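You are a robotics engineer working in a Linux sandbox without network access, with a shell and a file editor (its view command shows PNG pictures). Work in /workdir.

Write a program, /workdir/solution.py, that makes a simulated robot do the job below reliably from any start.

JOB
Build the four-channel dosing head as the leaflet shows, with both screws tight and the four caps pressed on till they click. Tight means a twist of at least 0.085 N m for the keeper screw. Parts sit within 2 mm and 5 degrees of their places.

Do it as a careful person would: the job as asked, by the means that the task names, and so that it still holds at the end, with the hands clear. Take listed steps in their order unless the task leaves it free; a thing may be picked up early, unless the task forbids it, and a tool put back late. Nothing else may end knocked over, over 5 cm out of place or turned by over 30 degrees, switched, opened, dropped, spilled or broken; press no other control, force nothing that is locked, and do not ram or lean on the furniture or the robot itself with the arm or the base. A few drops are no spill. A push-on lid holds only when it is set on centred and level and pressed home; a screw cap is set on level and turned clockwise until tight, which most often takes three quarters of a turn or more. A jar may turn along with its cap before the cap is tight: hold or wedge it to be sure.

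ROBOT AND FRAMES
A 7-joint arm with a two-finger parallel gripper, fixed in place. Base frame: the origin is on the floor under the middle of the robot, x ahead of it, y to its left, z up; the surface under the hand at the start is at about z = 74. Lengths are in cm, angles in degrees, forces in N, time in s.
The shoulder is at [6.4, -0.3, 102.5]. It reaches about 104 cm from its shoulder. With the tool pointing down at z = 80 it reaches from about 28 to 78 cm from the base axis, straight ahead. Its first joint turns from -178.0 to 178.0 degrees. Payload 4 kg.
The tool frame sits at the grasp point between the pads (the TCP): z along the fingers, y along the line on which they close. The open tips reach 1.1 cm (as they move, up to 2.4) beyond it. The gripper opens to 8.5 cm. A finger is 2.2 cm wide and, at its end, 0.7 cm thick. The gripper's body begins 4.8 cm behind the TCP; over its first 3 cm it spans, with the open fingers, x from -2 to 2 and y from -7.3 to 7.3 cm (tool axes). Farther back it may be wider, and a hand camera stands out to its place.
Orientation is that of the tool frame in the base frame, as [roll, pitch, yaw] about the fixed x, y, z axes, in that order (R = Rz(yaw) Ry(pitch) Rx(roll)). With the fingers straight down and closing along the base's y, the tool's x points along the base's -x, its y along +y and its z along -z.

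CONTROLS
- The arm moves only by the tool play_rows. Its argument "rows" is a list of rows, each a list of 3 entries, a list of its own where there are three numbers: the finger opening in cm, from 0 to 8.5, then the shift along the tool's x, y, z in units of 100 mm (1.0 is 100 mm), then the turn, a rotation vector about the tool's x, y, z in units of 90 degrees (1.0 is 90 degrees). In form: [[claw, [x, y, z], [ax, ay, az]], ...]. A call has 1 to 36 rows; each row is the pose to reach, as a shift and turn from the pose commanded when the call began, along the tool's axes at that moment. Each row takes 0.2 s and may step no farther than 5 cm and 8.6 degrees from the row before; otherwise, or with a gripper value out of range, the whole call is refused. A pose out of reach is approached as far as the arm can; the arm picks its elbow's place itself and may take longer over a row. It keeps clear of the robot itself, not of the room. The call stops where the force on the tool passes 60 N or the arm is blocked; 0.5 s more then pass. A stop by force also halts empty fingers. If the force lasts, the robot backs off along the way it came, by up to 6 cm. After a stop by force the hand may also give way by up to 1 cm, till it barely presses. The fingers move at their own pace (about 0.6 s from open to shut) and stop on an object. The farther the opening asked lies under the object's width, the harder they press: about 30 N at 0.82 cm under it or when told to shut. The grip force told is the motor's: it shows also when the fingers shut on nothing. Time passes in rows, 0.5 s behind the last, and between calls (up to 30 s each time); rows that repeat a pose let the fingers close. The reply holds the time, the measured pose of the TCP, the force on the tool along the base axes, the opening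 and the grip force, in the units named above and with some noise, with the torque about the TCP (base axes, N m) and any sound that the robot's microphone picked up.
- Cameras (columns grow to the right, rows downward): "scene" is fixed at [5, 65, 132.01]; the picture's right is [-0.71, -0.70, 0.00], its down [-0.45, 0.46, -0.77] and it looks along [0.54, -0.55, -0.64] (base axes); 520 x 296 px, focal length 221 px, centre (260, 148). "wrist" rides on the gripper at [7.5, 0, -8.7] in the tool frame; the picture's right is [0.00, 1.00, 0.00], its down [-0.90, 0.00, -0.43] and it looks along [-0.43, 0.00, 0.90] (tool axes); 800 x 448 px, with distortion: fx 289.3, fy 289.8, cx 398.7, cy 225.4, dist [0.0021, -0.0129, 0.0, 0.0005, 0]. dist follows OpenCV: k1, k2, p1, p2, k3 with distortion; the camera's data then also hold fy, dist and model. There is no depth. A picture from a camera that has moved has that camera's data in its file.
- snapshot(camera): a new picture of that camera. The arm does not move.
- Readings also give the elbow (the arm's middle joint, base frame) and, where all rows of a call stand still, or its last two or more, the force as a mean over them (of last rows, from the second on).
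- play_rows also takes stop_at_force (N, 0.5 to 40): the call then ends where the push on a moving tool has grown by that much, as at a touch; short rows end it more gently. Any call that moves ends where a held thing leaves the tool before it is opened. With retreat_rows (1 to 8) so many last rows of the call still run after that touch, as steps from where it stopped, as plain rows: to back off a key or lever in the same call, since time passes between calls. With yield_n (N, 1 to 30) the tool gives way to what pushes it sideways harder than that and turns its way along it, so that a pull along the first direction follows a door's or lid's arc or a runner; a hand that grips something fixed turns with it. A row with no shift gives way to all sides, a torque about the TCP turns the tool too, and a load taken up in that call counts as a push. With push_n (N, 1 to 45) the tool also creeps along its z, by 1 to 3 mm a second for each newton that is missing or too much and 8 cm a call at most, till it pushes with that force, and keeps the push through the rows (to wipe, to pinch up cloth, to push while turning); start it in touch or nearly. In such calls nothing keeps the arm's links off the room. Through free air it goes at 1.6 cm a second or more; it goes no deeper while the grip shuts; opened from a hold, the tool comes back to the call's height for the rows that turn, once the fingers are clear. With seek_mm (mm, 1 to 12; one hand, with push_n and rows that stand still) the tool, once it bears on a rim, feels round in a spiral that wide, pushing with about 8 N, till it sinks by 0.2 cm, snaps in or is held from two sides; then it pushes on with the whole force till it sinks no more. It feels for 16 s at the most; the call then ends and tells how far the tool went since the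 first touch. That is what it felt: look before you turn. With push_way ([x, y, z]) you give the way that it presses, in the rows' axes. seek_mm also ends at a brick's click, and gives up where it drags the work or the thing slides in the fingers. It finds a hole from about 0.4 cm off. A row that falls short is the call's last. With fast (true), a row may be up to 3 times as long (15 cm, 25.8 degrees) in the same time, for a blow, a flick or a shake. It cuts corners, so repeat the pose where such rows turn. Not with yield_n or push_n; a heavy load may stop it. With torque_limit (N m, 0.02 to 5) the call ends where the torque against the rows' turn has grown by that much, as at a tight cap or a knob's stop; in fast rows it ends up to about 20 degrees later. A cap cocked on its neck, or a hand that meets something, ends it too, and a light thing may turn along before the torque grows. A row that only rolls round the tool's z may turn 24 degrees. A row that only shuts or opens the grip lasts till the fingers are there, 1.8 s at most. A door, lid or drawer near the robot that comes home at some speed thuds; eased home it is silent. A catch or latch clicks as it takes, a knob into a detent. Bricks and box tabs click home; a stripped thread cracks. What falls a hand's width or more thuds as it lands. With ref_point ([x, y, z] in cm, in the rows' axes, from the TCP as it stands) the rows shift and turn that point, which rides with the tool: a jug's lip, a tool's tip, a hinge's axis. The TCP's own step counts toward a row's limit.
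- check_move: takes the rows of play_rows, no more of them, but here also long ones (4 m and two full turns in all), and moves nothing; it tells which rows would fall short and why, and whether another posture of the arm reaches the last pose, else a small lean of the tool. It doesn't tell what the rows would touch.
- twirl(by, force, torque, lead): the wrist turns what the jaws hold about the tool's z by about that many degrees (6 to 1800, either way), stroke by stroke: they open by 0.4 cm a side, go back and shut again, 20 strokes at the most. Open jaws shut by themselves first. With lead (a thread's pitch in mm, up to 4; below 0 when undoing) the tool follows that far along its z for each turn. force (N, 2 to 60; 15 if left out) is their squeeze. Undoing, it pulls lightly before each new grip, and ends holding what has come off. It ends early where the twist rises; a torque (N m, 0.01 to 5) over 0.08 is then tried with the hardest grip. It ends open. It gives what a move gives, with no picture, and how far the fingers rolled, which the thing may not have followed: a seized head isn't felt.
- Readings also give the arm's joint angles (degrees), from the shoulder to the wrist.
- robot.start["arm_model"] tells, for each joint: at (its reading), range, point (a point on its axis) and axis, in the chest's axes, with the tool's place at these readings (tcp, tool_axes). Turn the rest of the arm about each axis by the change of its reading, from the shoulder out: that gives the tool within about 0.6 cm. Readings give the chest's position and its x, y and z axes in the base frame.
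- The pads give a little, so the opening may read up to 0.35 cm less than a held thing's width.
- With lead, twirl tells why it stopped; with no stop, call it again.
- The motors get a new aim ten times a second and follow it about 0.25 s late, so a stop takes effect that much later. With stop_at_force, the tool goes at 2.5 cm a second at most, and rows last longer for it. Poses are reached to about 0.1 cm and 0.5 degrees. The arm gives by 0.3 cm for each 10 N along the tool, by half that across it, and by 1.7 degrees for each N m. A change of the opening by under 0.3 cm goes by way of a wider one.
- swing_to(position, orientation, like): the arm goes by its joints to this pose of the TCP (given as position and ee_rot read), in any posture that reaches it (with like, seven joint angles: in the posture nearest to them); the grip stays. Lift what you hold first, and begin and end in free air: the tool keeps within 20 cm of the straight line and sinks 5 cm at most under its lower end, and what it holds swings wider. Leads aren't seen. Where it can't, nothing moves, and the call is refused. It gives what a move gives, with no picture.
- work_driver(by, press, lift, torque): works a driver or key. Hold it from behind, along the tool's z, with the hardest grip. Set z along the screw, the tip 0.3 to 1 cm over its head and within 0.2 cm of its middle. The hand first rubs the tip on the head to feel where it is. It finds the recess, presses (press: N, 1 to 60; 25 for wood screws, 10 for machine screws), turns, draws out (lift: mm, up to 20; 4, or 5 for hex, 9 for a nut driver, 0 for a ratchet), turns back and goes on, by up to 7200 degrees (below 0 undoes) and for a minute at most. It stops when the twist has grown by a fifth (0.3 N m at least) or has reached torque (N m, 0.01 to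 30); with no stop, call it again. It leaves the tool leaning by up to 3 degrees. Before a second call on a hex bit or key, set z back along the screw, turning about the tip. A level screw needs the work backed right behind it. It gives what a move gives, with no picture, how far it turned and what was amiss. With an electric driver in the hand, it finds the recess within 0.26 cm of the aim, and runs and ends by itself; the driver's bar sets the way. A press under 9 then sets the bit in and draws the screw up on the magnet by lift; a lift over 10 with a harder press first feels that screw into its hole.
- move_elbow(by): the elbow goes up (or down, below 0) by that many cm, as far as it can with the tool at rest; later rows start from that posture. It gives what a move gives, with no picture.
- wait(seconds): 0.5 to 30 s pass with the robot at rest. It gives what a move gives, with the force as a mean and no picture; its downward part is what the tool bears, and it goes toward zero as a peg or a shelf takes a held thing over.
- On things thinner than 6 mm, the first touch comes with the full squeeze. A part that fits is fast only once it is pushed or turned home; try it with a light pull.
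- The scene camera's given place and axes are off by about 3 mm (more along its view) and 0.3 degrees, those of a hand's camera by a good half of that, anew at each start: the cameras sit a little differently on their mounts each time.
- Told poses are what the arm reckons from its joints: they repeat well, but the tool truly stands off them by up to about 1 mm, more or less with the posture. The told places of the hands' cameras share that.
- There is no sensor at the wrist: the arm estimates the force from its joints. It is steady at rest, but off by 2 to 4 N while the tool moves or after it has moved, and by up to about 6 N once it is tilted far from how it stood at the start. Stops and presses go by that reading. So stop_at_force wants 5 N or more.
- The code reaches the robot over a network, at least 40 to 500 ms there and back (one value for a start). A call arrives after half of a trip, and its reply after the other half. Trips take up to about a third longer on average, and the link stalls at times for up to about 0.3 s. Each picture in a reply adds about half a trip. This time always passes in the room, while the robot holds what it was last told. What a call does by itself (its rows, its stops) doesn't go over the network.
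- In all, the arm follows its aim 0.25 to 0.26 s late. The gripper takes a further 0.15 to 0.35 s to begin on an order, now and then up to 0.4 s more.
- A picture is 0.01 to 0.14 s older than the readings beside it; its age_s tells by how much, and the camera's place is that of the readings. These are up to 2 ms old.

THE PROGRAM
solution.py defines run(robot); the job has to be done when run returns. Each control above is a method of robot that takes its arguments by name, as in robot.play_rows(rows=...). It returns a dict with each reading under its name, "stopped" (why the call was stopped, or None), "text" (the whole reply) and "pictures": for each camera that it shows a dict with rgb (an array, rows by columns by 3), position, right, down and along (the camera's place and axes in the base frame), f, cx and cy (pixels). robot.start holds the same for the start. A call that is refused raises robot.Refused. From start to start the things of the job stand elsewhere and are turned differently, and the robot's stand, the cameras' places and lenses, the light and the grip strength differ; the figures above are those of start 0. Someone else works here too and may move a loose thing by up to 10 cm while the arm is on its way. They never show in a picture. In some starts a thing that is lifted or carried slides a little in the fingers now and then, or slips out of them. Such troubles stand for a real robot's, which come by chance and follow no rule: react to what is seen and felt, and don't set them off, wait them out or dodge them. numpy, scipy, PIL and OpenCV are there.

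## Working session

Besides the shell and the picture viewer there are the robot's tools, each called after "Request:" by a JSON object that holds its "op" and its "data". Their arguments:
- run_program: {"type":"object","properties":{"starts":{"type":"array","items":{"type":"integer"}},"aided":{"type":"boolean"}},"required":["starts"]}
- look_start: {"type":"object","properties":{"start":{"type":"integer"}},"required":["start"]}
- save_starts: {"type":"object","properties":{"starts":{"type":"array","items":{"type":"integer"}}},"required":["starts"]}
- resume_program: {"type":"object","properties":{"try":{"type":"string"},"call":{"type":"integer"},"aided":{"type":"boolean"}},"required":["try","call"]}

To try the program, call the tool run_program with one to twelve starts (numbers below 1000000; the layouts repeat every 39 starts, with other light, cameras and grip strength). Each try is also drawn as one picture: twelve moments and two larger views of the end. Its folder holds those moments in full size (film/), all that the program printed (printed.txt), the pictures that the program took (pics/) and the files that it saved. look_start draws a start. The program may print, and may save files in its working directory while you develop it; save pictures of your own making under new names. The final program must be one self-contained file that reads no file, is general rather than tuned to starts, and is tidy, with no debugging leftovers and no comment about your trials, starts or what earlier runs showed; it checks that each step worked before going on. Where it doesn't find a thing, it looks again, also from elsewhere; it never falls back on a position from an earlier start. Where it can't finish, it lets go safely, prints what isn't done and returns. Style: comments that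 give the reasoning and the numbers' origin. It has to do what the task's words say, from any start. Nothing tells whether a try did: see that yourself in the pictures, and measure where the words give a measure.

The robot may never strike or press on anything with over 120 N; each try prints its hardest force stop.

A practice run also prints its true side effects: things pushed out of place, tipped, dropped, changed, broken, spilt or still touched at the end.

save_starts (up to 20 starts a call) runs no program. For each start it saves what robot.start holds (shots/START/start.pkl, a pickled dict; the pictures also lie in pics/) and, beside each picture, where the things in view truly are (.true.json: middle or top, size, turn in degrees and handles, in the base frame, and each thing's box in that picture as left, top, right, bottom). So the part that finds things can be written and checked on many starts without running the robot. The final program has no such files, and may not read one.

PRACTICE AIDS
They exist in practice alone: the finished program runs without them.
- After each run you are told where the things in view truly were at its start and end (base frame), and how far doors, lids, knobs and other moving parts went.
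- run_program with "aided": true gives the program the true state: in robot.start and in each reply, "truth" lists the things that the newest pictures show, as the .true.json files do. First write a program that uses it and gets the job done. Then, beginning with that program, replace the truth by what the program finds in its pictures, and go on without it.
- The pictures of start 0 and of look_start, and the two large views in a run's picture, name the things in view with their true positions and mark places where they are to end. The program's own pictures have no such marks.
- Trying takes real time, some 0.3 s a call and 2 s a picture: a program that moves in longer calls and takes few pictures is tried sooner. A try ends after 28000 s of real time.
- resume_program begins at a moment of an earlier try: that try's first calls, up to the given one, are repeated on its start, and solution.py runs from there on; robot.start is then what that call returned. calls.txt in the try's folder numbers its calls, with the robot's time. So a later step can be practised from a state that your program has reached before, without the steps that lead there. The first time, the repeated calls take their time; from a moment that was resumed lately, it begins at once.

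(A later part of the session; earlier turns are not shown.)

```bash
cd /workdir; cat src/d_hand.py src/h_job.py
```

```text
# ---------------------------------------------------------------- the arm and its hand
CAMERA = vec(7.5, 0.0, -8.7)              # its place in the tool frame
UPPER_ARM, FOREARM, WRIST = 42.1, 31.4, 31.0   # from the arm model: shoulder-elbow, elbow-wrist, wrist-TCP
WIDE_OPEN = 8.5


class Trouble(Exception):
    """A step went wrong in a way that another attempt may put right."""


class Slipped(Trouble):
    """The held part has left the fingers."""


def tip_reach(gap):
    """How far the fingertips stand beyond the TCP: they swing on links, from 2.4 cm shut to 1.1 cm open."""
    return np.sqrt(5.7 ** 2 - (gap / 2 - 0.6) ** 2) - 3.3


def hand_solids(gap):
    """Convex solids (corner points in the tool frame) round the fingers and the palm, as the camera shows them."""
    y, z = gap / 2, tip_reach(gap)
    profiles = [(1.1, [(y, z), (y + 0.7, z), (y + 0.7, z - 3.8), (y, z - 3.8)]),
                (1.0, [(y + 0.6, z - 0.9), (y + 1.25, z - 0.9), (y + 1.3, z - 4.0), (y + 0.6, z - 4.0)]),
                (1.3, [(y + 0.1, z - 3.6), (y + 1.5, z - 3.4), (y + 3.6, z - 4.1), (7.6, -6.5), (0.9, -6.5)]),
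                (2.0, [(0.0, -4.8), (y / 2 + 5.2, -4.8), (7.3, -7.8), (0.0, -7.8)])]
    return [np.array([[x, side * y, z] for x in (-half, half) for y, z in profile])
            for half, profile in profiles for side in (-1, 1)]


def hand_points(gap):
    """Points all over the hand (tool frame), for checking its clearance: fingers first, then the body."""
    def filled(corners):
        return np.r_[corners, [(a + b) / 2 for a, b in itertools.combinations(corners, 2)]]

    solids = hand_solids(gap)
    camera = np.array(list(itertools.product((5.2, 9.8), (-2.3, 2.3), (-6.6, -11.0))))
    module = np.array(list(itertools.product((4.5, 10.0), (-4.5, 4.5), (-13.0, -18.0))))
    wrist = np.concatenate([rim(4.6, z, n=12).points for z in range(-8, -36, -4)])
    return (np.concatenate([filled(s) for s in solids[:6]]),
            np.concatenate([filled(s) for s in solids[6:] + [camera, module]] + [wrist]))


def camera_at(eye, yaw, pitch=0.0):
    R = tool_down(yaw, pitch)
    return Frame(eye - R @ CAMERA, R)


def straight(start, goal, step):
    """Poses along a straight line, as far apart as rows may be (8.6 degrees) or step."""
    twist = rotvec(start.R.T @ goal.R)
    n = int(np.ceil(max(norm(goal.p - start.p) / step, norm(twist) / 7.5, 1)))
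    return [Frame(start.p + (goal.p - start.p) * k / n, start.R @ turn(twist * k / n)) for k in range(1, n + 1)]


class Hand:
    def __init__(self, robot):
        self.robot, self.reply = robot, robot.start
        self.shoulder = robot.start["chest position"] + vec(robot.start["arm_model"]["point"][0][0], 0, 0)
        self.opening, self.holding = WIDE_OPEN, False
        self.fix = None   # how the camera truly sits on its mount

    @property
    def pose(self):
        return Frame(self.reply["position"], Rotation.from_euler("xyz", self.reply["ee_rot"], degrees=True).as_matrix())

    @property
    def gap(self):
        return self.reply["finger_gap"]

    def call(self, control, **arguments):
        self.reply = getattr(self.robot, control)(**arguments)
        return self.reply["stopped"]

    def look(self):
        view = View(self.robot.snapshot(camera="wrist")["pictures"]["wrist"], self.fix)
        view.hide([self.pose.world(solid) for solid in hand_solids(self.gap)])
        return view

    def bearing(self, p):
        return heading(p - self.shoulder)

    def reaches(self, pose):
        """Whether the arm, elbow up, gets there with room to spare in the elbow and the two wrist joints."""
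        wrist = pose.world([0, 0, -WRIST]) - self.shoulder
        span, out = norm(wrist), flat(heading(wrist))
        if not 28 < span < 71.5:
            return False
        dip = np.arccos((span ** 2 + FOREARM ** 2 - UPPER_ARM ** 2) / (2 * span * FOREARM))
        slope = np.arcsin(wrist[2] / span) - dip
        forearm = out * np.cos(slope) + UP * np.sin(slope)
        twist = wrap(yaw_and_lean(pose.R)[0] - heading(wrist))
        return forearm @ pose.R[:, 2] > np.cos(np.radians(108)) and abs(twist) < 160

    def within_reach(self, pose):
        """The pose, its fingers leaned outward (or inward) just as far as the arm needs to get there."""
        axis = np.cross(flat(self.bearing(pose.p)), UP)
        leaned = (Frame(pose.p, turn(axis * lean * side) @ pose.R) for lean in range(0, 45, 4) for side in (1, -1))
        return next((q for q in leaned if self.reaches(q)), pose)

    def arc(self, start, goal):
        """Poses from start to goal round the shoulder, along which the wrist never rolls through its stop."""
        def polar(pose):
            yaw, lean = yaw_and_lean(pose.R)
            bearing = self.bearing(pose.p)
            return np.r_[norm((pose.p - self.shoulder)[:2]), bearing, pose.p[2], wrap(yaw - bearing), spin(-bearing) @ lean]

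        def pose_at(c):
            return Frame(at_height(self.shoulder + c[0] * flat(c[1]), c[2]), turn(spin(c[1]) @ c[4:]) @ tool_down(c[1] + c[3]))

        a, b = polar(start), polar(goal)
        roll = self.reply["joint angles"][6]
        a[3] = roll + wrap(a[3] - roll)
        fine = [pose_at(a + (b - a) * f) for f in np.linspace(0, 1, 9)]
        rows = max(max(norm(q.p - p.p) / 3.5, norm(rotvec(p.R.T @ q.R)) / 7.5) for p, q in zip(fine, fine[1:]))
        return [pose_at(a + (b - a) * f) for f in np.linspace(0, 1, int(np.ceil(8 * rows)) + 2)[1:]]

    def play(self, poses, **options):
        """Go through poses, one row each. Returns why the call was cut short, or None."""
        here = self.pose
        rows = [[self.opening, (here.local(q.p) / 10).tolist(), (rotvec(here.R.T @ q.R) / 90).tolist()] for q in poses]
        stopped = self.call("play_rows", rows=rows, **options)
        if self.holding and stopped and not options:
            self.call("wait", seconds=1.0)   # emptied fingers need a moment to shut
        if self.holding and self.gap < 0.3:
            self.holding = False
            raise Slipped("the part slipped out of the fingers")
        return stopped

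    def follow(self, poses):
        """Go through free air."""
        for first in range(0, len(poses), 36):
            stopped = self.play(poses[first:first + 36])
            if stopped:
                raise Trouble("a move was cut short: " + stopped)

    def line(self, goal, step=2.5):
        self.follow(straight(self.pose, goal, step) + [goal])

    def rise(self, by, step=2.0):
        self.line(self.pose.shifted(UP * by), step)

    def feel(self, way, step, force):
        """Move by way till something pushes back with force; returns whether it did.

        A stop comes 0.25 s late and the arm gives 0.3 cm for 10 N, so each 0.1 cm of step adds 4 N."""
        poses = straight(self.pose, self.pose.shifted(way), step)
        return any(self.play(poses[first:first + 36], stop_at_force=force) for first in range(0, len(poses), 36))

    def land(self, goal, point, tolerance=0.05):
        """Come down on a pose so that a point of the tool is within tolerance of its place, sideways.

        Friction in the joints leaves up to 1 mm, the same each time for the same approach; so it is repeated."""
        side = np.cross(UP, flat(self.bearing(goal.p)))
        aim, errors = goal, []
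        for _ in range(3):
            self.follow(straight(self.pose, aim.shifted(UP + 0.25 * side), 2.0)
                        + [aim.shifted((UP + 0.25 * side) * f) for f in (1, 0.7, 0.4, 0.15, 0, 0)])
            error = goal.world(point) - self.pose.world(point)
            errors.append(error.round(2).tolist())  #dbg
            if norm(error[:2]) < tolerance:
                break
            aim = Frame(self.pose.p + 0.6 * error, self.pose.R)
        dbg("land", errors, rotvec(goal.R @ self.pose.R.T).round(1))  #dbg

    def straighten(self, goal):
        """Swing to a pose in the plain posture: elbow up, in the upright plane through the tool."""
        bearing = self.bearing(goal.p)
        like = [bearing, 20, 0, 80, 0, 80, wrap(yaw_and_lean(goal.R)[0] - bearing)]
        angles = Rotation.from_matrix(goal.R).as_euler("xyz", degrees=True)
        self.call("swing_to", position=goal.p.tolist(), orientation=angles.tolist(), like=like)

    def grip(self, opening):
        self.opening, self.holding = opening, False
        self.play([self.pose] * 3)
        self.holding = opening == 0 and self.gap > 0.3


# ---------------------------------------------------------------- finding the way about the bench
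TRAVEL = 17.5   # over the bench: 2 cm above the stand's rods, the highest thing but the leaflet
GOOD_FIT = 0.6


class Cell:
    """The arm at its bench: where the stand and the parts are, and how to get about between them."""

    def __init__(self, robot):
        self.hand = Hand(robot)
        self.stand = self.chart = None
        self.mounted = []          # (kind, x) of what is on the stand
        self.kind = self.held = None   # what is in the fingers, and its frame in the tool's
        self.visited = []          # places on the chart that have been emptied or found empty

    @property
    def bench(self):
        return self.stand.shifted(-UP * BEAM_HEIGHT)

    def on_stand(self, x, z):
        return Frame(self.stand.world([x, 0, z]), self.stand.R)

    def load_points(self):
        """The lowest parts of the fingers and of what they hold, in the tool frame."""
        points = list(hand_solids(self.hand.gap)[:2])
        if self.kind:
            points += [self.held.world(np.concatenate(self.kind.solids)[::7]), self.held.world([[0, 0, -self.kind.length]])]
        return np.concatenate(points)

    def travel(self, goal):
        """Up, across and down to a pose."""
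        hand, load = self.hand, self.load_points()

        def above(pose, height):
            z = self.bench.p[2] + height - (load @ pose.R.T)[:, 2].min()
            return hand.within_reach(Frame(at_height(pose.p, max(z, pose.p[2])), pose.R))

        probes = np.concatenate([load, hand_points(hand.gap)[1]])
        for height in TRAVEL + np.arange(0, 13, 3):
            start, end = above(hand.pose, height), above(goal, height)
            across = hand.arc(start, end)
            if self.chart is None or min(self.chart.clearance(q.world(probes)).min() for q in across) > 1.0:
                break
        hand.follow(straight(hand.pose, start, 3.0) + across + straight(end, goal, 3.0) + [goal])

    def find_stand(self):
        """Sweep the bench from well above till the stand shows."""
        hand = self.hand
        hand.line(Frame(at_height(hand.pose.p, max(hand.pose.p[2], 108)), hand.pose.R))
        for k, (radius, bearing) in enumerate([(58, 30), (58, -10), (58, 70), (58, -50), (46, 10), (46, 50), (46, -30)]):
            pose = camera_at(at_height(hand.shoulder + radius * flat(bearing), 117), bearing, 5)
            if k == 0:
                hand.straighten(pose)
            else:
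                hand.follow(hand.arc(hand.pose, pose) + [pose])
            view = hand.look()
            found = spot_stand(view)
            if found:
                stand, agree = fit([view], found[1], bare_beam_shape, (0.5, 0.5, 0, 0, 0, 2))
                if agree > GOOD_FIT:
                    away = stand.R[:, 1] @ (stand.p - hand.shoulder) > 0
                    self.stand = stand if away else Frame(stand.p, stand.R @ spin(180))
                    return view
        raise Trouble("the stand is nowhere to be seen")

    def calibrate(self, far_view):
        """Touch the beam for its height, and learn from pictures all round it how the camera sits on its mount."""
        hand, views = self.hand, [far_view]
        for yaw in (55, 235):
            self.travel(Frame(self.stand.p + UP * 11, tool_down(self.stand.yaw + yaw)))
            views.append(hand.look())
        self.stand = fit(views, self.stand, bare_beam_shape, (0.5, 0.5, 0.3, 0, 0, 2))[0]
        hand.grip(0)
        heights = []
        for yaw in (180, 0):
            # The camera lies along the beam, as it does for most parts; it clears the rods by 2 cm.
            self.travel(Frame(self.stand.p + UP * (tip_reach(0) + 1.0), tool_down(self.stand.yaw + yaw)))
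            views.append(hand.look())
            if not hand.feel(-UP * 1.8, 0.06, 5):
                raise Trouble("the beam is not where it seemed to be")
            heights.append(hand.pose.world([0, 0, tip_reach(0)])[2])
            dbg("touch", heights, hand.reply["ft_force"], self.stand.p)  #dbg
        self.stand = Frame(at_height(self.stand.p, np.mean(heights)), self.stand.R)
        self.stand, agree = fit(views, self.stand, bare_beam_shape, (1, 1, 0, 0, 0, 2), (0.45, 0.2, 0.12), (0.2,) * 6)
        if agree < GOOD_FIT:
            raise Trouble("the pictures of the stand do not agree")
        hand.fix = views[0].told.inverse() @ views[0].cam
        dbg("cal", agree, self.stand.p, self.stand.yaw, hand.fix.p, rotvec(hand.fix.R))  #dbg

    def survey(self, shift=0.0):
        """Chart the bench from two rows of viewpoints, 41 cm over it."""
        hand, views = self.hand, []
        hand.opening = WIDE_OPEN
        for x, y in ((-4, 13), (-26, 13), (-28, -9), (-10, -9), (12, -9), (34, -9), (36, 13), (18, 13)):
            eye = self.bench.world([x + shift, y + shift / 2, 41])
            poses = [camera_at(eye, hand.bearing(eye), pitch) for pitch in range(12, 60, 4)]
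            self.travel(next((q for q in poses if hand.reaches(q)), poses[-1]))
            views.append(hand.look())
        self.chart, self.visited = Chart(views, self.bench), []

    def stand_shape(self, view, frame):
        if not self.mounted:
            return bare_beam_shape(view, frame)
        return [(rectangle(20, 3.6), bright)]

    def check_stand(self, view):
        """Measure the stand anew from where the arm now is; that also takes out the arm's own error here."""
        for kind, x in self.mounted:
            view.hide([self.on_stand(x, kind.seat).world(solid) for solid in kind.solids])
        if self.kind:
            view.hide([(self.hand.pose @ self.held).world(solid) for solid in self.kind.solids + self.kind.hiding])
        stand, agree = fit([view], self.stand, self.stand_shape, (0.2, 0.2, 0, 0, 0, 0.5), (0.3, 0.15, 0.1))
        dbg("stand", round(agree, 2), self.stand.local(stand.p), round(stand.yaw - self.stand.yaw, 2))  #dbg
        return stand if agree > GOOD_FIT else self.stand

    # ------------------------------------------------------------ picking up
    def grasp_pose(self, kind, part, yaw, pitch, offset):
        """The tool's pose for a grip given in the part's frame; a leaning fingertip dips with one corner."""
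        R = part.R @ tool_down(yaw, pitch)
        depth = min(kind.depth, kind.floor - 1.1 * abs(np.sin(np.radians(pitch))))
        return Frame(part.world([offset, 0, -depth]) - R[:, 2] * tip_reach(kind.width), R)

    def lift_for(self, kind):
        """How far a part must rise straight up to be clear of its holder and its neighbours."""
        return kind.length + 1.0

    def choose_grip(self, kind, part):
        """The grip that the arm reaches, with the most room round the hand and the least lean."""
        fingers, body = hand_points(kind.width + 1.4)
        in_holder = kind.length > 5   # there the fingers pass between the neighbours whichever way they close
        costs = {}
        for grip in itertools.product(range(0, 360, 10 if kind.round else 180), kind.pitches, kind.offsets):
            pose = self.grasp_pose(kind, part, *grip)
            if self.hand.reaches(pose) and self.hand.reaches(pose.shifted(UP * max(self.lift_for(kind), 4))):
                crowding = np.maximum(1.5 - self.chart.clearance(pose.world(body)), 0).max() ** 2 * 10
                if not in_holder:
                    crowding += (np.maximum(1.0 - self.chart.clearance(pose.world(fingers)), 0) ** 2).mean() * 20
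                twist = wrap(yaw_and_lean(pose.R)[0] - self.hand.bearing(part.p))
                costs[grip] = crowding + (grip[1] / 12) ** 2 + abs(grip[2]) / 2 + (twist / 150) ** 2
        if not costs:
            return None
        grip = min(costs, key=costs.get)
        dbg("grip", grip, round(costs[grip], 2))  #dbg
        return grip

    def overlook(self, part, grasp):
        """A pose near the grasp from which the camera looks straight down on the part."""
        probes = np.concatenate(hand_points(self.hand.opening))
        aside = at_height(part.p - grasp.world(CAMERA), 0)
        for height in range(6, 24, 2):
            pose = self.hand.within_reach(grasp.shifted(aside + UP * height))
            way = straight(pose, grasp.shifted(UP * height), 2.0) + [pose]
            if min(self.chart.clearance(q.world(probes)).min() for q in way) > 1.5:
                break
        return pose

    def try_pick(self, kind, part):
        """Measure a sighted part from close by and take it. Returns False if it is not there."""
        hand = self.hand
        grip = self.choose_grip(kind, part)
        if grip is None:
            return False
        hand.opening = kind.width + 1.4
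        self.travel(self.overlook(part, self.grasp_pose(kind, part, *grip)))
        above = hand.look()
        part, agree = fit([above], part, kind.shape, kind.slack, (0.6, 0.3, 0.15))
        dbg("above", round(agree, 2), part.p, rotvec(part.R).round(1))  #dbg
        if agree < GOOD_FIT:
            return False
        grasp = self.grasp_pose(kind, part, *grip)
        hover = grasp.shifted(UP * (3.0 + isinstance(kind, Plunger)))
        over = hand.within_reach(Frame(at_height(hover.p, hand.pose.p[2]), hover.R))
        hand.follow(straight(hand.pose, over, 2.5) + straight(over, hover, 2.5) + [hover])
        near = hand.look()
        if fit([near], part, kind.shape, kind.slack, (0.2, 0.12))[1] < GOOD_FIT:
            return False
        part, agree = fit([above, near], part, kind.shape, kind.slack, (0.2, 0.12))
        dbg("both", round(agree, 2), part.p, rotvec(part.R).round(1))  #dbg
        if kind.round:
            part = Frame(at_height(part.p, self.bench.p[2] + kind.rest), part.R)
        truth(kind.name, part)  #dbg
        grasp = self.grasp_pose(kind, part, *grip)
        hand.land(grasp.shifted(UP * (kind.depth + 0.3)), vec(0, 0, 2), 0.09)
        if hand.feel(-UP * (hand.pose.p[2] - grasp.p[2]), 0.2, 8) and hand.pose.p[2] - grasp.p[2] > kind.depth / 2:
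            hand.rise(3)
            return False
        held = hand.pose.inverse() @ part
        hand.grip(0)
        dbg("gripped", hand.gap, held.p, hand.reply["ft_force"])  #dbg
        if not -0.4 < hand.gap - kind.width < 0.2:
            hand.grip(kind.width + 1.4)
            hand.rise(4)
            return False
        held.p[1] = 0   # the fingers centre it
        self.kind, self.held, self.source = kind, held, part
        truth(kind.name, hand.pose @ held, look=True)  #dbg
        hand.rise(self.lift_for(kind), 1.0)
        truth(kind.name, hand.pose @ held, look=True)  #dbg
        return True

    def pick(self, kind):
        for attempt in range(3):
            if attempt:
                self.survey(shift=(attempt - 1) * 5)
            for part in kind.sightings(self.chart)[:4]:
                if all(norm((part.p - p)[:2]) > 1.0 for p in self.visited):
                    self.visited.append(part.p)
                    if self.try_pick(kind, part):
                        return
                    break
        raise Trouble("no %s could be found and picked up" % kind.name)

    def inspect(self, R, near):
        """Hold the part over bare wood, turned as it will go in, and measure how it sits in the fingers."""
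        hand, kind = self.hand, self.kind
        z = self.bench.p[2] + TRAVEL - (self.load_points() @ R.T)[:, 2].min()
        probes = self.held.world([[x, y, z] for x in ((0,) if kind.round else (-4, 0, 4, 8))
                                  for y in (-1.2, 0, 1.2) for z in (1, 0, -kind.length / 2, -kind.length - 1)]) @ R.T
        eye = R @ CAMERA
        rays = (probes - eye) / (eye[2] - probes[:, 2:])
        behind = np.concatenate([eye + rays * (z + eye[2] - self.bench.p[2] - h) for h in (0.3, 3, 6, 9, 12)])

        def clutter(p):
            near_things = np.maximum(2.5 - self.chart.clearance(p + behind), 0).mean()
            return 10 * near_things + 10 * (1 - self.chart.bare[self.chart.cell(p + behind[:len(rays)])].mean()) + norm(p - near) / 20

        spots = [at_height(self.stand.world([x, y, 0]), z) for x in range(-18, 19, 2) for y in range(-14, 13, 2)]
        self.travel(Frame(min((p for p in spots if hand.reaches(Frame(p, R))), key=clutter), R))
        view = hand.look()
        slack = (0.3, 0.1, 0, 0, 0, 0)
        part, agree = fit([view], hand.pose @ self.held, kind.held_shape, slack, (0.4, 0.2, 0.1))
        was, now = self.held, hand.pose.inverse() @ part
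        dbg("held", round(agree, 2), was.local(now.p), rotvec(was.R.T @ now.R).round(1), "gap", hand.gap)  #dbg
        truth(kind.name, hand.pose @ self.held)  #dbg

    def release(self):
        width, self.kind = self.kind.width, None
        self.hand.grip(width + 0.9)
```

```bash
cd /workdir; cat src/i_build.py; cat dev/t9.py dev/x1.py dev/lib.py dev/crop.py dev/t4.py; ls runs
```

```text
# ---------------------------------------------------------------- the build
class Build(Cell):
    def seating_pose(self, x, z, stand):
        """The tool's pose that puts the held part upright over x, z above the beam, the fingers across the beam.

        A leaning hand leans toward the stand's middle, away from the nearer rod; an upright one has its camera there."""
        leaning = self.held.R[2, 2] > -np.cos(np.radians(5))
        camera_side = 0 if (x > 0) == leaning else 180
        axis = self.held.R[:, 2]
        R = tool_down(stand.yaw + camera_side, np.degrees(np.arctan2(axis[0], -axis[2])))
        R = shortest_turn(R @ axis, UP) @ R
        if not self.kind.round:
            R = spin(wrap(2 * (stand.yaw - heading(R @ self.held.R[:, 0]))) / 2) @ R
        return Frame(stand.world([x, 0, z]) - R @ self.held.p, R)

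    def height_of_held(self):
        return self.hand.pose.world(self.held.p)[2] - self.stand.p[2]

    def insert(self, x):
        """Lower the held part into its place. Returns whether it went home."""
        hand, kind = self.hand, self.kind
        start = kind.entry + kind.length + 0.35
        pose = self.seating_pose(x, start + 1.2, self.stand)
        self.inspect(pose.R, pose.p)
        self.travel(self.seating_pose(x, start + 1.2, self.stand))
        stand = self.check_stand(hand.look())
        hand.land(self.seating_pose(x, start, stand), self.held.world([0, 0, -kind.length]))
        truth(kind.name, hand.pose @ self.held, look=True)  #dbg
        way = self.height_of_held() - kind.seat + 0.3
        if not hand.feel(-UP * min(way, 1.6), 0.08, 6) and way > 1.6:
            hand.feel(-UP * (way - 1.6), 0.18, 6)
        short = self.height_of_held() - kind.seat
        dbg("down", round(short, 2), bool(hand.reply["stopped"]))  #dbg
        if short > 0.55:
            hand.play([hand.pose] * 3, push_n=8, seek_mm=3)
            dbg("seek", round(self.height_of_held() - kind.seat, 2))  #dbg
            hand.feel(-UP * max(self.height_of_held() - kind.seat + 0.3, 0.1), 0.18, 8)
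            short = self.height_of_held() - kind.seat
            dbg("down", round(short, 2), bool(hand.reply["stopped"]))  #dbg
        return short <= 0.55

    def seated(self, kind, x):
        """How far above its seat a part shows, or None if it does not show there."""
        view = self.hand.look()
        part, agree = fit([view], self.on_stand(x, kind.seat), kind.seated_shape, (0.03, 0.05, 0.3, 0, 0, 0), (0.3, 0.15, 0.1))
        dbg("seated", round(agree, 2), self.on_stand(x, kind.seat).local(part.p))  #dbg
        truth(kind.name, part)  #dbg
        return self.stand.local(part.p)[2] - kind.seat if agree > 0.5 else None

    def mount(self, kind, x):
        dbg("== mount", kind.name, x)  #dbg
        for _ in range(5):
            try:
                if not self.kind:
                    self.pick(kind)
                if self.insert(x):
                    self.release()
                    self.hand.rise(3.5)
                    self.seated(kind, x)
                    self.mounted.append((kind, x))
                    return
                self.hand.rise(kind.entry + kind.length + 1.5 - self.height_of_held(), 0.5)
            except Slipped:
                dbg("SLIPPED", self.hand.reply["text"])  #dbg
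                self.kind = None
                self.survey()
                alltruth(kind.name)  #dbg
        raise Trouble("the %s would not go in" % kind.name)

    def press_cap(self, x):
        """Press a cap on with the shut fingertips till it clicks."""
        hand = self.hand
        hand.grip(0)
        R = self.hand.pose.R
        R = tool_down(yaw_and_lean(R)[0])
        hand.line(Frame(self.stand.world([x, 0, CAP.seat + 1.0 + tip_reach(0)]), R))
        hand.feel(-UP * 1.6, 0.06, 12)
        dbg("pressed", round(self.stand.local(hand.pose.world([0, 0, tip_reach(0)]))[2] - CAP.seat, 2), hand.reply["ft_force"], "snap" in hand.reply["text"])  #dbg
        hand.rise(3)

    def driver_tip(self):
        """Measure the held driver's tip against the white top of its holder."""
        hand = self.hand
        shaft = lambda view, frame: [(silhouette(view, frame, [drum(0.23, 0, 6)], [block(6, 1.8, 8.55, 10.78)], 1.0), dull)]
        tip = hand.pose @ self.held @ Frame([0, 0, -DRIVER.length])
        view = hand.look()
        tip, agree = fit([view], tip, shaft, (0.3, 0.3, 0, 0, 0, 0), (0.3, 0.15, 0.1))
        dbg("tip", round(agree, 2), hand.pose.local(tip.p))  #dbg
        return hand.pose.local(tip.p)

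    def drive(self, x, tip, degrees):
        """Turn one screw in by so many degrees, or till it is tight. Returns whether it is tight."""
        hand = self.hand
        R = tool_down(self.stand.yaw + 90)
        top = SCREW.seat - self.turned[x] / 3600
        self.travel(Frame(self.stand.world([x, 0, top + 2.0]) - R @ tip, R))
        stand = self.check_stand(hand.look())
        hand.land(Frame(stand.world([x, 0, top + 0.55]) - R @ tip, R), tip)
        for _ in range(6):
            stopped = hand.call("work_driver", by=max(degrees - self.turned[x], 120), press=10, lift=5, torque=0.15)
            self.turned[x] += hand.reply["turned"]
            dbg("drive", x, stopped, self.turned[x], self.stand.local(hand.pose.world(tip)), hand.reply["joint angles"])  #dbg
            if stopped or self.turned[x] > degrees - 60:
                break
        hand.rise(2.0, 0.5)
        truth("screw", None, look=True)  #dbg
        return stopped

    def tighten(self):
        hand = self.hand
        dbg("== driver")  #dbg
        self.pick(DRIVER)
        home = hand.pose
        hand.line(home.shifted(-home.R[:, 0] * 1.2), 1.0)
        tip = self.driver_tip()
        self.turned = dict.fromkeys(SCREW_HOLES, 0.0)
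        first, second = SCREW_HOLES
        self.drive(first, tip, 1500)
        self.drive(second, tip, 7200)
        self.drive(first, tip, 7200)
        self.travel(home.shifted(-home.R[:, 0] * 1.2))
        tip2 = self.driver_tip()
        hand.land(home.shifted(home.R @ (tip - tip2) * [1, 1, 0] - UP * 0.6), tip)
        hand.feel(-UP * 4.0, 0.12, 6)
        dbg("driver down", hand.pose.world(self.held.p) - self.source.p)  #dbg
        self.release()
        hand.rise(4)
        truth("driver", None, look=True)  #dbg

    def lift_for(self, kind):
        return 4.6 if kind is DRIVER else kind.length + 1.0

    def everything(self):
        self.calibrate(self.find_stand())
        self.survey()
        for x, colour in zip(CHANNELS, COLOURS):
            self.mount(BARRELS[colour], x)
        self.mount(PLATE, 0)
        for x in SCREW_HOLES:
            self.mount(SCREW, x)
        if not SKIP_DRIVER:  #dbg
          self.tighten()
        for x, colour in zip(CHANNELS, COLOURS):
            self.mount(PLUNGERS[colour], x)
        self.mount(BAR, 0)
        for x in CHANNELS:
            self.mount(CAP, x)
            self.press_cap(x)
        self.hand.rise(10)


def run(robot):
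    robot = Spy(robot)  #dbg
    build = Build(robot)
    try:
        build.everything()
    except Trouble as trouble:
        print("Not finished:", trouble)
        dbg("GAVE UP", trouble)  #dbg
from crop import *
import re
KIND={'wide syringe':BARRELS['blue'],'narrow syringe':BARRELS['yellow'],'wide plunger':PLUNGERS['blue'],'narrow plunger':PLUNGERS['yellow'],'cap':CAP,'keeper screw':SCREW,'driver':DRIVER,'keeper plate':PLATE,'drive bar':BAR}
def kind_of(n): return next((k for w,k in KIND.items() if w in n),None)
def state(d):
    l=[l for l in open(d+'/log.txt') if 'STATE' in l][0].split('STATE')[1]
    p,y,fp,fr=eval(re.sub(r'\] ','], ',l).replace(' [',', [').replace(',,',',').strip(' ,\n'))
    return Frame(p,spin(y)),Frame(fp,turn(fr))
def draw(v,frame,shape,c,r=60,z=4):
    u,w=np.rint(v.pixel(c)).astype(int)
    im=np.pad(bgr(v.rgb),((r,r),(r,r),(0,0)))[w:w+2*r,u:u+2*r]; im=cv2.resize(im,None,fx=z,fy=z,interpolation=cv2.INTER_CUBIC)
    for o,t in shape(v,frame):
        if len(o.rows):
            for p in v.pixel(frame.world(o.points)): cv2.circle(im,tuple(np.rint((p-[u-r,w-r]+.5)*z-.5).astype(int).tolist()),1,(0,0,255),-1)
    return im
MID={'barrel':-3.85,'plunger':-2.2,'screw':-1.05,'cap':-.75,'plate':-.3,'bar':-.5,'driver':-5.39}
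if __name__=='__main__':
  ims=[]; rng=np.random.default_rng(0)
  for d in sorted(glob.glob('/workdir/runs/020_*')):
    st,fix=state(d); L=open(d+'/log.txt').read().split('\n')
    for i,l in enumerate(L):
        if 'LIES' in l and 'looked' in L[i+1] and any(k in l for k in sys.argv[1:]):
            c=np.array(eval(re.search(r'\[.*?\]',l).group(0))); k=kind_of(l); tilt=float(l.split(']')[1].split()[1])
            vs=[mkview(shot(os.path.basename(d),int(re.search(r' p(\d+)',L[i+j]).group(1))),fix) for j in (1,2)]
            if c[2]<82:
                for v in vs: v.hide([st.world(s) for s in GANTRY])
            t=time.time(); mid=UP*MID[k.name.split()[-1]]; c0=c+rng.uniform(-.4,.4,3)
            f=search(vs,[Frame(c0-R@mid,R) for R in k.attitudes(0)],grid(*[np.arange(-.6,.61,.3)]*3),k.whole_shape); t=time.time()-t
            g,q=fit(vs,f,k.whole_shape,(.3,.3,.3,6,6,10*(not k.round)),(.5,.25,.12))
            print(d[-7:],k.name,'%.1fs'%t,'q %.2f'%q,'err',g.world(mid)-c,'tilt',tilt,round(angle(f.R[:,2],UP)),round(angle(g.R[:,2],UP)),k.upside_down(vs[:1],g))
            r=24 if not k.long else 72
            ims.append(draw(vs[0],g,k.whole_shape,c,r,8 if r==24 else 3))
  cv2.imwrite('/workdir/v/a.png',tile(ims,4))
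def run(robot):
    robot=Spy(robot); b=Build(robot); h=b.hand
    rng=np.random.default_rng(int(robot.start['position'][0]*100))
    b.calibrate(b.find_stand()); b.survey()
    dbg('STATE',b.stand.p.tolist(),b.stand.yaw,h.fix.p.tolist(),rotvec(h.fix.R).tolist())
    for kind in (CAP,SCREW,CAP,SCREW,CAP,CAP,BARRELS['yellow'],BARRELS['blue'],PLUNGERS['blue'],PLUNGERS['yellow'],DRIVER):
        try:
            part=[p for p in kind.sightings(b.chart)[:4] if all(norm((p.p-q)[:2])>1 for q in b.visited)][0]
            b.visited.append(part.p)
            if not b.try_pick(kind,part): continue
            f=rng.uniform(0,.9); p=h.pose.p*(1-f)+b.stand.p*f
            z=b.bench.p[2]+TRAVEL-(b.load_points()@h.pose.R.T)[:,2].min()
            g=h.within_reach(Frame(at_height(p,z),h.pose.R)); b.travel(g)
            b.kind=None; h.holding=False; h.opening=kind.width+1
            h.play([g.shifted(unit(at_height(b.stand.p-p,0))*2*k) for k in range(1,5)])
            dbg('DROP',kind.name,p,round(f,2))
        except (Trouble,IndexError) as t:
            dbg('trouble',t); b.kind=None; h.grip(4); h.rise(5)
    b.survey()
    T={}
    for S in SPY.hist[-8:]:
        for t in S: T[(t['name'],tuple(t['centre']))]=t
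    for t in T.values():
        if t['tilt']>10 or ('cap' in t['name'] or 'screw' in t['name']):
            dbg('LIES',t['name'],t['centre'],t['yaw'],t['tilt'],'in stand',b.bench.local(t['centre']))
            if t['tilt']<10 or t['centre'][2]<70: continue
            c=np.array(t['centre'])
            for dy,off in ((0,0),(70,9)):
                yaw=h.bearing(c)+dy
                g=h.within_reach(camera_at(at_height(c+flat(yaw)*off,b.bench.p[2]+(27 if abs(b.bench.local(c)[1])<9 and abs(b.bench.local(c)[0])<18 else 22)),yaw,10))
                try: b.travel(g); h.look(); dbg('   looked')
                except Trouble as e: dbg(e); h.rise(5)
import sys,pickle,json,glob,time,os
for f in sorted(glob.glob('/workdir/src/*.py')): exec(compile(open(f).read(),f,'exec'))
np.set_printoptions(precision=2,suppress=True,linewidth=200)
def hpose(h): return Frame(h['position'],Rotation.from_euler('xyz',h['ee_rot'],degrees=True).as_matrix())
def mkview(s,fix=None):
    v=View(s['pic'],fix); v.hand=hpose(s['hand']); v.gap=s['hand']['finger_gap']
    v.hide([v.hand.world(c) for c in hand_solids(v.gap)]); return v
def load(d,fix=None):
    D=pickle.load(open(d+'/data.pkl','rb')); return [mkview(s,fix) for s in D['shots']],D['truth']
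def bgr(a): return np.ascontiguousarray(np.clip(a,0,255).astype(np.uint8)[:,:,::-1])
def tile(ims,n):
    H=max(i.shape[0] for i in ims); W=max(i.shape[1] for i in ims)
    ims=[np.pad(i,((0,H-i.shape[0]),(0,W-i.shape[1]),(0,0))) for i in ims]+[np.zeros((H,W,3),np.uint8)]*(-len(ims)%n)
    return np.vstack([np.hstack(ims[i:i+n]) for i in range(0,len(ims),n)])
def T(truth,name): return [t for t in truth if name in t['name']]
DIRS=sorted(glob.glob('/workdir/runs/017_*'),key=lambda d:int(d.split('start')[1]))
from lib import *
def shot(run,n):
    d=glob.glob('/workdir/runs/%s'%run)[0]
    s=[json.loads(l) for l in open(d+'/shots.jsonl')][n-1]
    f=sorted(glob.glob(d+'/pics/*_wrist.png'),key=lambda f:int(os.path.basename(f).split('_')[0]))[n][:-4]; pic=json.load(open(f+'.json')); pic['rgb']=cv2.imread(f+'.png')[:,:,::-1]
    s['pic']=pic; return s
if __name__=='__main__':
    ims=[]; full='full' in sys.argv
    for a in sys.argv[1:]:
        if ':' not in a: continue
        run,ns=a.split(':')
        for n in ns.split(','):
            im=bgr(balanced(shot(run,int(n))['pic']['rgb'].astype(np.float32)))
            ims.append(im if full else cv2.resize(im[150:330,340:460],None,fx=2.5,fy=2.5,interpolation=cv2.INTER_CUBIC))
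    cv2.imwrite('/workdir/v/a.png',tile(ims,2 if full else 5))
from lib import *
C=pickle.load(open('/workdir/v/cal2.pkl','rb'))
def chart(d):
    c=C[d]; V,tr=load(d,Frame(c[0],c[1])); S=Frame(at_height(c[2],83.2),c[3])
    if S.R[:,1]@S.p<0: S=Frame(S.p,S.R@spin(180))
    return Chart(V[:12],S.shifted(-UP*9.2)),V,tr,S
def near(tr,p):
    t=min(tr,key=lambda t:norm((t['centre']-p)[:2])); return t['name'].split()[0][:2]+t['name'].split()[-1][:4],round(norm((t['centre']-p)[:2]),1),t
if __name__=='__main__':
    ims=[]
    for d in DIRS:
        t=time.time(); ch,V,tr,S=chart(d); t1=time.time()-t
        print(d[-8:],[(m[0],*near(tr,p)[:2],round(float(p[2]-74),1)) for m in ('yellow','blue') for p in ch.blobs(m)])
        print('    ',[(*near(tr,p)[:2],*[round(float(x),2) for x in r]) for p,*r in ch.spots()])
        o=[]
        for a in (('red',15.8,3,(.3,.8,1.3,1.8,2.3)),('black',20,2.4,(.7,1.7)),('green',6,1.8,(10,))):
            s,f=ch.slab(*a); n=near(tr,f.p); o.append((n[0],n[1],round(s,2),round(wrap(2*(f.yaw-n[2]['yaw']))/2),round(float(f.p[2]-n[2]['centre'][2]),1)))
        print('    ',o,round(t1,1),round(time.time()-t,1))
        ims.append(cv2.applyColorMap((np.sqrt(ch.height/27)*255).astype(np.uint8),cv2.COLORMAP_TURBO)[::-1])
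    cv2.imwrite('/workdir/v/a.png',grid(ims,4))
002_start1
004_start0
005_start0
006_start0
007_start0
007_start23
008_start0
009_start0
010_start0
011_start0
012_start0
013_start0
014_start0
015_start0
016_start0
016_start1
016_start2
016_start3
016_start4
016_start5
017_start1
017_start11
017_start14
017_start17
017_start2
017_start20
017_start23
017_start28
017_start3
017_start33
017_start5
017_start9
018_start1
018_start2
019_start11
019_start14
019_start17
019_start20
019_start23
019_start3
019_start5
019_start9
020_start0
020_start12
020_start25
020_start6
```

```bash
cd /workdir; cat dev/src_v1/g_parts.py; cat dev/src_v1/e_stand.py | tail -15
```

```text
# ---------------------------------------------------------------- the parts
class Kind:
    """A kind of part. Its frame lies on top of the feature that is gripped, z up along the way it goes in.

    width    across the grip                      depth   how far down the fingertips go
    floor    how far down they may go at most     length  down to its lowest point
    rest     its height over the bench at first   seat    its height over the beam when it is home
    entry    the height over the beam at which its lowest point enters"""
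    round = True
    solids, hiding = (), ()          # convex solids that make its outline, and those that hide some of it
    offsets = (0.0,)                 # places along its x where it may be gripped
    pitches = (0, 7, 14, 20, 26, 32)  # how far the hand may lean about the fingers' closing line
    slack = (0.6, 0.6, 0.1, 0, 0, 0)
    held_slack = (0.05, 0.03, 0.3, 0, 0, 0)

    def shape(self, view, frame):
        return [(silhouette(view, frame, self.solids, self.hiding), self.tint)]

    def held_shape(self, view, frame):
        return self.shape(view, frame)

    def seated_shape(self, view, frame):
        return self.shape(view, frame)

    def standing(self, chart, points):
        return [Frame(at_height(p, chart.bench.p[2] + self.rest)) for p in points]


class Barrel(Kind):
    width, depth, floor, length, rest, seat, entry = 1.44, 1.2, 1.4, 7.7, 8.1, 1.7, 0.0
    solids = (drum(0.72, -1.4, 0), drum(0.9, -1.7, -1.4))
    hiding = (drum(0.65, -7.0, -1.7),)   # the clear tube

    def __init__(self, colour):
        self.colour, self.name = colour, colour + " barrel"
        self.tint = {"blue": blueness, "yellow": yellowness}[colour]

    def sightings(self, chart):
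        # A barrel's neck is centred 7 cm over the bench, a plunger's collar 6 cm.
        return self.standing(chart, [p for p in chart.blobs(self.colour) if p[2] - chart.bench.p[2] > 6.5])


class Plunger(Kind):
    width, depth, floor, length, rest, seat, entry = 1.48, 1.1, 1.2, 6.4, 6.8, 2.9, 1.7
    solids = (drum(0.75, -1.2, 0),)
    held_slack = (0.05, 0.03, 0.3, 0.5, 1.5, 0)

    def __init__(self, colour):
        self.colour, self.name = colour, colour + " plunger"
        self.tint = {"blue": blueness, "yellow": yellowness}[colour]
        self.piston = {"blue": 0.39, "yellow": 0.26}[colour]
        self.hiding = (drum(0.33, 0, 2.0), drum(self.piston, -6.4, -1.2))

    def held_shape(self, view, frame):
        piston = silhouette(view, frame, [drum(self.piston, -6.4, -5.8)], [drum(self.piston - 0.05, -5.8, 0)], 1.0)
        return self.shape(view, frame) + [(piston, bright)]

    def sightings(self, chart):
        return self.standing(chart, [p for p in chart.blobs(self.colour) if 4.5 < p[2] - chart.bench.p[2] <= 6.5])


class Screw(Kind):
    name = "screw"
    width, depth, floor, length, rest, seat, entry = 1.0, 0.75, 1.0, 2.1, 2.1, 2.0, 0.9
    solids = (drum(0.5, -0.5, 0), drum(0.3, -2.1, -0.5))

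    def shape(self, view, frame):
        return [(rim(0.48, n=32), unwooden)]   # only the head's top: its sides mirror what is around

    def sightings(self, chart):
        return self.standing(chart, [p for p, black in chart.spots("steel", 1.8, 0.5) if black < 0.45])


class Cap(Kind):
    name = "cap"
    width, depth, floor, length, rest, seat, entry = 1.6, 1.05, 1.3, 1.5, 1.5, 5.4, 4.9
    solids = (drum(0.8, -1.5, 0),)
    tint = staticmethod(dull)

    def sightings(self, chart):
        return self.standing(chart, [p for p, black in chart.spots("black", 1.0, 0.8) if black > 0.5])


class Slab(Kind):
    """A long part, gripped across its middle; it may lie aslant on something."""
    round = False
    offsets = (0.0, -1.5, 1.5, -3.0, 3.0)
    slack = (0.6, 0.6, 0.4, 5, 3, 3)
    held_slack = (0.3, 0.05, 0.3, 3, 3, 0.5)

    def sightings(self, chart):
        score, frame = chart.slab(self.material, self.span, self.width, self.levels)
        if score < 0.3:
            return []
        views = [v for v in chart.views if v.sees(frame.p) and unit(v.cam.p - frame.p)[2] > 0.75]
        frame = frame.shifted(UP * min(self.length, 2.2) / 2)
        return [fit(views, frame, self.shape, np.multiply(self.slack, 2), (1.0, 0.6, 0.3))[0]] if views else []


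class Plate(Slab):
    name, material, span, levels = "keeper plate", "red", 15.8, (0.3, 0.8, 1.3, 1.8)
    width, depth, floor, length, seat, entry = 3.0, 0.5, 0.52, 0.6, 0.9, 1.7
    solids = (block(15.8, 3.0, -0.6, 0, 0.4),)

    def shape(self, view, frame):
        return [(silhouette(view, frame, self.solids), redness), (openings(view, frame, CHANNELS, 0.8, 0.6), redness)]

    def seated_shape(self, view, frame):
        return self.shape(view, frame)[:1]


class Bar(Slab):
    name, material, span, levels = "drive bar", "black", 20.0, (0.7, 1.7)
    width, depth, floor, length, seat, entry = 2.4, 0.85, 0.92, 1.0, 3.9, ROD_TOP
    solids = (block(20, 2.4, -1.0, 0, 0.3),)

    def shape(self, view, frame):
        return [(rectangle(20, 2.4), greyness), (holes(CHANNELS, 0.4) + holes(RODS, 0.5), greyness)]

    def seated_shape(self, view, frame):
        return self.shape(view, frame)[:1]


class Driver(Slab):
    name, material, span, levels = "hex driver", "green", 6.0, (10.0,)
    width, depth, floor, length = 1.8, 2.2, 3.0, 10.78
    solids = (block(6, 1.8, -2.2, 0, 0.3, 0.3),)
    tint = staticmethod(greenness)
    offsets, pitches = (0.0,), (0,)
    slack = (0.6, 0.6, 0.1, 0, 0, 3)


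BARRELS = {colour: Barrel(colour) for colour in ("blue", "yellow")}
PLUNGERS = {colour: Plunger(colour) for colour in ("blue", "yellow")}
PLATE, SCREW, DRIVER, BAR, CAP = Plate(), Screw(), Driver(), Bar(), Cap()
COLOURS = ("blue", "yellow", "yellow", "blue")   # the leaflet: wide syringes outside, narrow ones inside
    inner, outer = top.ring_mean(top.grey, 0, 0.5), top.ring_mean(top.grey, 0.9, 1.35)
    spread = np.sqrt(np.maximum(top.ring_mean(top.grey ** 2, 0.9, 1.35) - outer ** 2, 0))
    darkness = (outer - inner - spread) / (outer + 10) * (top.ring_mean(top.seen, 0, 1.4) > 0.99)
    spots = [p for _, p in top.peaks(darkness, 0.12, 1.0)]
    found = []
    for a, b in itertools.combinations(spots, 2):
        if abs(norm(a - b) - 9) < 0.35 and all(min(norm(p - a - (b - a) * f) for p in spots) < 0.3 for f in (1 / 3, 2 / 3)):
            frame = Frame((a + b) / 2, spin(heading(b - a)))
            margins = view.colour(frame.world([[x, y, 0] for x in range(-8, 9) for y in (-1.25, 1.25)]))
            found.append((np.percentile(margins.min(1), 20), frame))
    return max((f for f in found if f[0] > 60), key=lambda f: f[0], default=None)


def bare_stand_shape(view, frame):
    return [(rectangle(20, 3.6), bright), (holes(CHANNELS, 0.7), bright)]
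```

View /workdir/start0/pics/000_wrist.png

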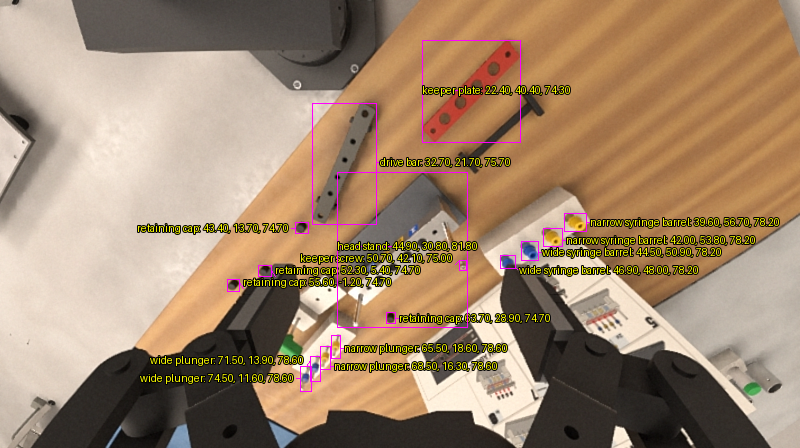

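View /workdir/start0/pics/000_scene.png

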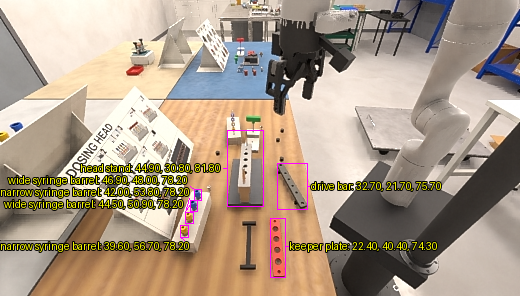

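```bash
cd /workdir; cut -c1-190 runs/019_start11/log.txt | head -120; grep -h -A6 SLIPPED runs/01[89]*/log.txt | cut -c1-220 | head -40
```

```text
  28 c11  p4   touch [np.float64(83.23168494754296)] [0.7, -0.4, 0.5] [44.76 30.68 83.27]
  41 c14  p5   touch [np.float64(83.23168494754296), np.float64(83.2216705188693)] [-0.4, -0.7, -1.3] [44.76 30.68 83.27]
  41 c14  p5   cal 0.8831985624438454 [44.77 30.69 83.23] -44.59512108151985 [-0.1   0.08 -0.06] [ 0.2   0.17 -0.21]
  65 c30  p13  == mount blue barrel -4.5
  65 c30  p13  grip (60, 0, 0.0) 0.0
  73 c32  p14  above 1.0 [41.62 51.43 82.16] [0. 0. 0.]
  75 c34  p15  both 0.95 [41.64 51.41 82.25] [0. 0. 0.]
  75 c34  p15       TRUE-est [ 0.16 -0.1  -0.08] top 82.1 tilt 0 vs 0.0 
  77 c35  p15  land [[-0.01, -0.02, 0.04]] [-0.1 -0.  -0.2]
  81 c37  p15  gripped 1.44 [0.03 0.02 1.22] [0.8, -1.0, -0.7]
  81 c38  p16       TRUE-est [ 0.16 -0.11 -0.1 ] top 82.1 tilt 0 vs 0.0 
  84 c40  p17       TRUE-est [ 0.14 -0.12 -0.06] top 90.9 tilt 0 vs 0.0 
  89 c42  p18  held 1.0 [ 0.11  0.03 -0.  ] [ 0.  0. -0.] gap 1.44
  89 c42  p18       TRUE-est [ 0.21  0.   -0.05] top 99.1 tilt 0 vs 0.1 
  92 c44  p19  stand 0.89 [0.03 0.07 0.  ] -0.0
  98 c47  p19  land [[0.04, -0.06, 0.01], [-0.03, -0.06, -0.03], [0.01, 0.03, 0.0]] [-0.1 -0.1 -0.1]
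  98 c48  p20       TRUE-est [ 0.22  0.02 -0.03] top 91.3 tilt 0 vs 0.1 
 109 c50  p20  down 0.03 True
 112 c53  p21  seated 1.0 [0.   0.03 0.07]
 112 c53  p21       TRUE-est [ 0.05  0.1  -0.15] top 84.9 tilt 0 vs 0.0 
 112 c53  p21  == mount yellow barrel -1.5
 112 c53  p21  grip (60, 0, 0.0) 0.0
 117 c55  p22  above 1.0 [38.98 54.14 82.15] [0. 0. 0.]
 119 c57  p23  both 0.95 [39.   54.13 82.17] [0. 0. 0.]
 119 c57  p23       TRUE-est [ 0.17 -0.14 -0.08] top 82.1 tilt 0 vs 0.0 
 121 c58  p23  land [[-0.03, 0.03, -0.0]] [ 0.3  0.1 -0. ]
 125 c60  p23  gripped 1.44 [0.01 0.06 1.18] [0.2, -0.4, 0.0]
 125 c61  p24       TRUE-est [ 0.1  -0.11  0.01] top 82.1 tilt 0 vs 0.0 
 128 c63  p25       TRUE-est [ 0.08 -0.04 -0.04] top 90.9 tilt 0 vs 0.1 
 132 c65  p26  held 1.0 [ 0.06 -0.06 -0.  ] [-0. -0.  0.] gap 1.44
 132 c65  p26       TRUE-est [ 0.17  0.04 -0.08] top 99.2 tilt 0 vs 0.1 
 136 c67  p27  stand 0.93 [-0.03  0.07  0.  ] -0.01
 138 c68  p27  land [[-0.03, -0.01, -0.02]] [ 0.1 -0.1 -0.3]
 138 c69  p28       TRUE-est [ 0.12  0.06 -0.05] top 91.3 tilt 0 vs 0.2 
 149 c71  p28  down 0.02 True
 152 c74  p29  seated 0.95 [0.   0.08 0.03]
 152 c74  p29       TRUE-est [ 0.1   0.1  -0.11] top 84.9 tilt 0 vs 0.0 
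 152 c74  p29  == mount yellow barrel 1.5
 152 c74  p29  grip (60, 0, 0.0) 0.0
 157 c76  p30  above 1.0 [36.36 56.9  82.16] [0. 0. 0.]
 159 c78  p31  both 0.89 [36.38 56.89 82.26] [0. 0. 0.]
 159 c78  p31       TRUE-est [ 0.12 -0.18 -0.08] top 82.1 tilt 0 vs 0.0 
 163 c80  p31  land [[-0.09, 0.01, -0.06], [-0.01, -0.02, -0.04]] [-0.4 -0.  -0. ]
 167 c82  p31  gripped 1.44 [-0.01  0.03  1.17] [-0.2, -0.3, 0.6]
 167 c83  p32       TRUE-est [ 0.16 -0.08 -0.09] top 82.1 tilt 0 vs 0.0 
 169 c85  p33       TRUE-est [ 0.16 -0.1  -0.1 ] top 90.8 tilt 0 vs 0.0 
 174 c87  p34  held 0.88 [-0.11  0.02 -0.  ] [0. 0. 0.] gap 1.44
 174 c87  p34       TRUE-est [-0.03  0.03 -0.08] top 99.2 tilt 0 vs 0.4 
 177 c89  p35  stand 0.91 [-0.04  0.    0.  ] -0.02
 179 c90  p35  land [[0.03, -0.01, 0.02]] [-0.1 -0.1 -0.2]
 179 c91  p36       TRUE-est [ 0.01 -0.03 -0.01] top 91.2 tilt 0 vs 0.1 
 190 c93  p36  down 0.02 False
 193 c96  p37  seated 1.0 [-0.01 -0.03  0.03]
 193 c96  p37       TRUE-est [-0.   -0.11 -0.11] top 84.9 tilt 0 vs 0.0 
 193 c96  p37  == mount blue barrel 4.5
 193 c96  p37  grip (50, 0, 0.0) 0.0
 197 c98  p38  above 1.0 [44.26 48.65 82.15] [0. 0. 0.]
 199 c100 p39  both 0.95 [44.28 48.63 82.26] [0. 0. 0.]
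 199 c100 p39       TRUE-est [ 0.13 -0.05 -0.08] top 82.1 tilt 0 vs 0.0 
 204 c102 p39  land [[-0.02, 0.1, -0.01], [-0.04, -0.04, 0.01]] [ 0.2 -0.1 -0.1]
 207 c104 p39  gripped 1.48 [-0.05  0.02  1.18] [-0.1, 0.3, 1.0]
 207 c105 p40       TRUE-est [ 0.11 -0.05 -0.08] top 82.1 tilt 0 vs 0.5 
 210 c107 p41       TRUE-est [ 0.15 -0.1  -0.04] top 90.8 tilt 0 vs 0.5 
 214 c108 p41     > play_rows heard: thud / stopped in row 17: the held thing left the tool; the commanded pose is now the measured one
 216 c109 p41  SLIPPED time: 216.3
position: [57.17, 22.3, 100.18]
ee_rot: [-179.9, -0.1, 130.6]
ft_force: [1.0, -1.4, -0.5]
mean force: [0.98, -1.42, -0.33]
torque: [0.4, 0.15, 0.01]
finger_gap: 0.0
grip_force: 26.0
joint angles: [14.0, 37.8, -19.1, 62.8, 11.6, 81.3, 99.4]
elbow: [30.98, 5.7, 135.91]
chest position: [0.0, 0.0, 102.49]
chest axes: [[1.0, 0.0, 0.0], [0.0, 1.0, 0.0], [0.0, 0.0, 1.0]]
 240 c125 p49       ALL {((41.7, 33.9, 81.0), (77.2, 84.9), -151.0, 0), ((54.7, 35.2, 74.8), (73.4, 76.2), -15.0, 87)}
 292 c157 p65  GAVE UP no blue barrel could be found and picked up
 216 c109 p41  SLIPPED time: 216.3
position: [57.17, 22.3, 100.18]
ee_rot: [-179.9, -0.1, 130.6]
ft_force: [1.0, -1.4, -0.5]
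mean force: [0.98, -1.42, -0.33]
torque: [0.4, 0.15, 0.01]
finger_gap: 0.0
--
 706 c384 p138 SLIPPED time: 706.1
position: [43.87, -17.18, 94.29]
ee_rot: [179.9, 0.0, 20.1]
ft_force: [0.4, -1.6, -0.2]
mean force: [0.35, -1.63, -0.18]
torque: [0.27, -0.01, 0.06]
finger_gap: 0.0
--
 281 c135 p49  SLIPPED time: 281.9
position: [19.9, 38.4, 94.14]
ee_rot: [-179.9, -0.6, 1.9]
ft_force: [-0.5, 0.8, -1.1]
mean force: [-0.4, 0.48, -1.14]
torque: [0.01, -0.14, -0.02]
finger_gap: 0.0
--
 550 c272 p100 SLIPPED time: 550.2
position: [49.29, 23.84, 99.11]
ee_rot: [180.0, -7.2, -89.8]
ft_force: [-0.4, -0.3, -1.1]
mean force: [-0.97, -0.41, -1.09]
torque: [-0.05, 0.02, 0.01]
finger_gap: 0.0
--
 610 c321 p118 SLIPPED time: 610.5
position: [52.5, 20.19, 94.07]
ee_rot: [179.9, -0.1, -44.9]
ft_force: [-0.6, -0.7, 1.5]
mean force: [-0.22, -0.99, 1.57]
torque: [0.19, -0.04, -0.11]
finger_gap: 0.0
```

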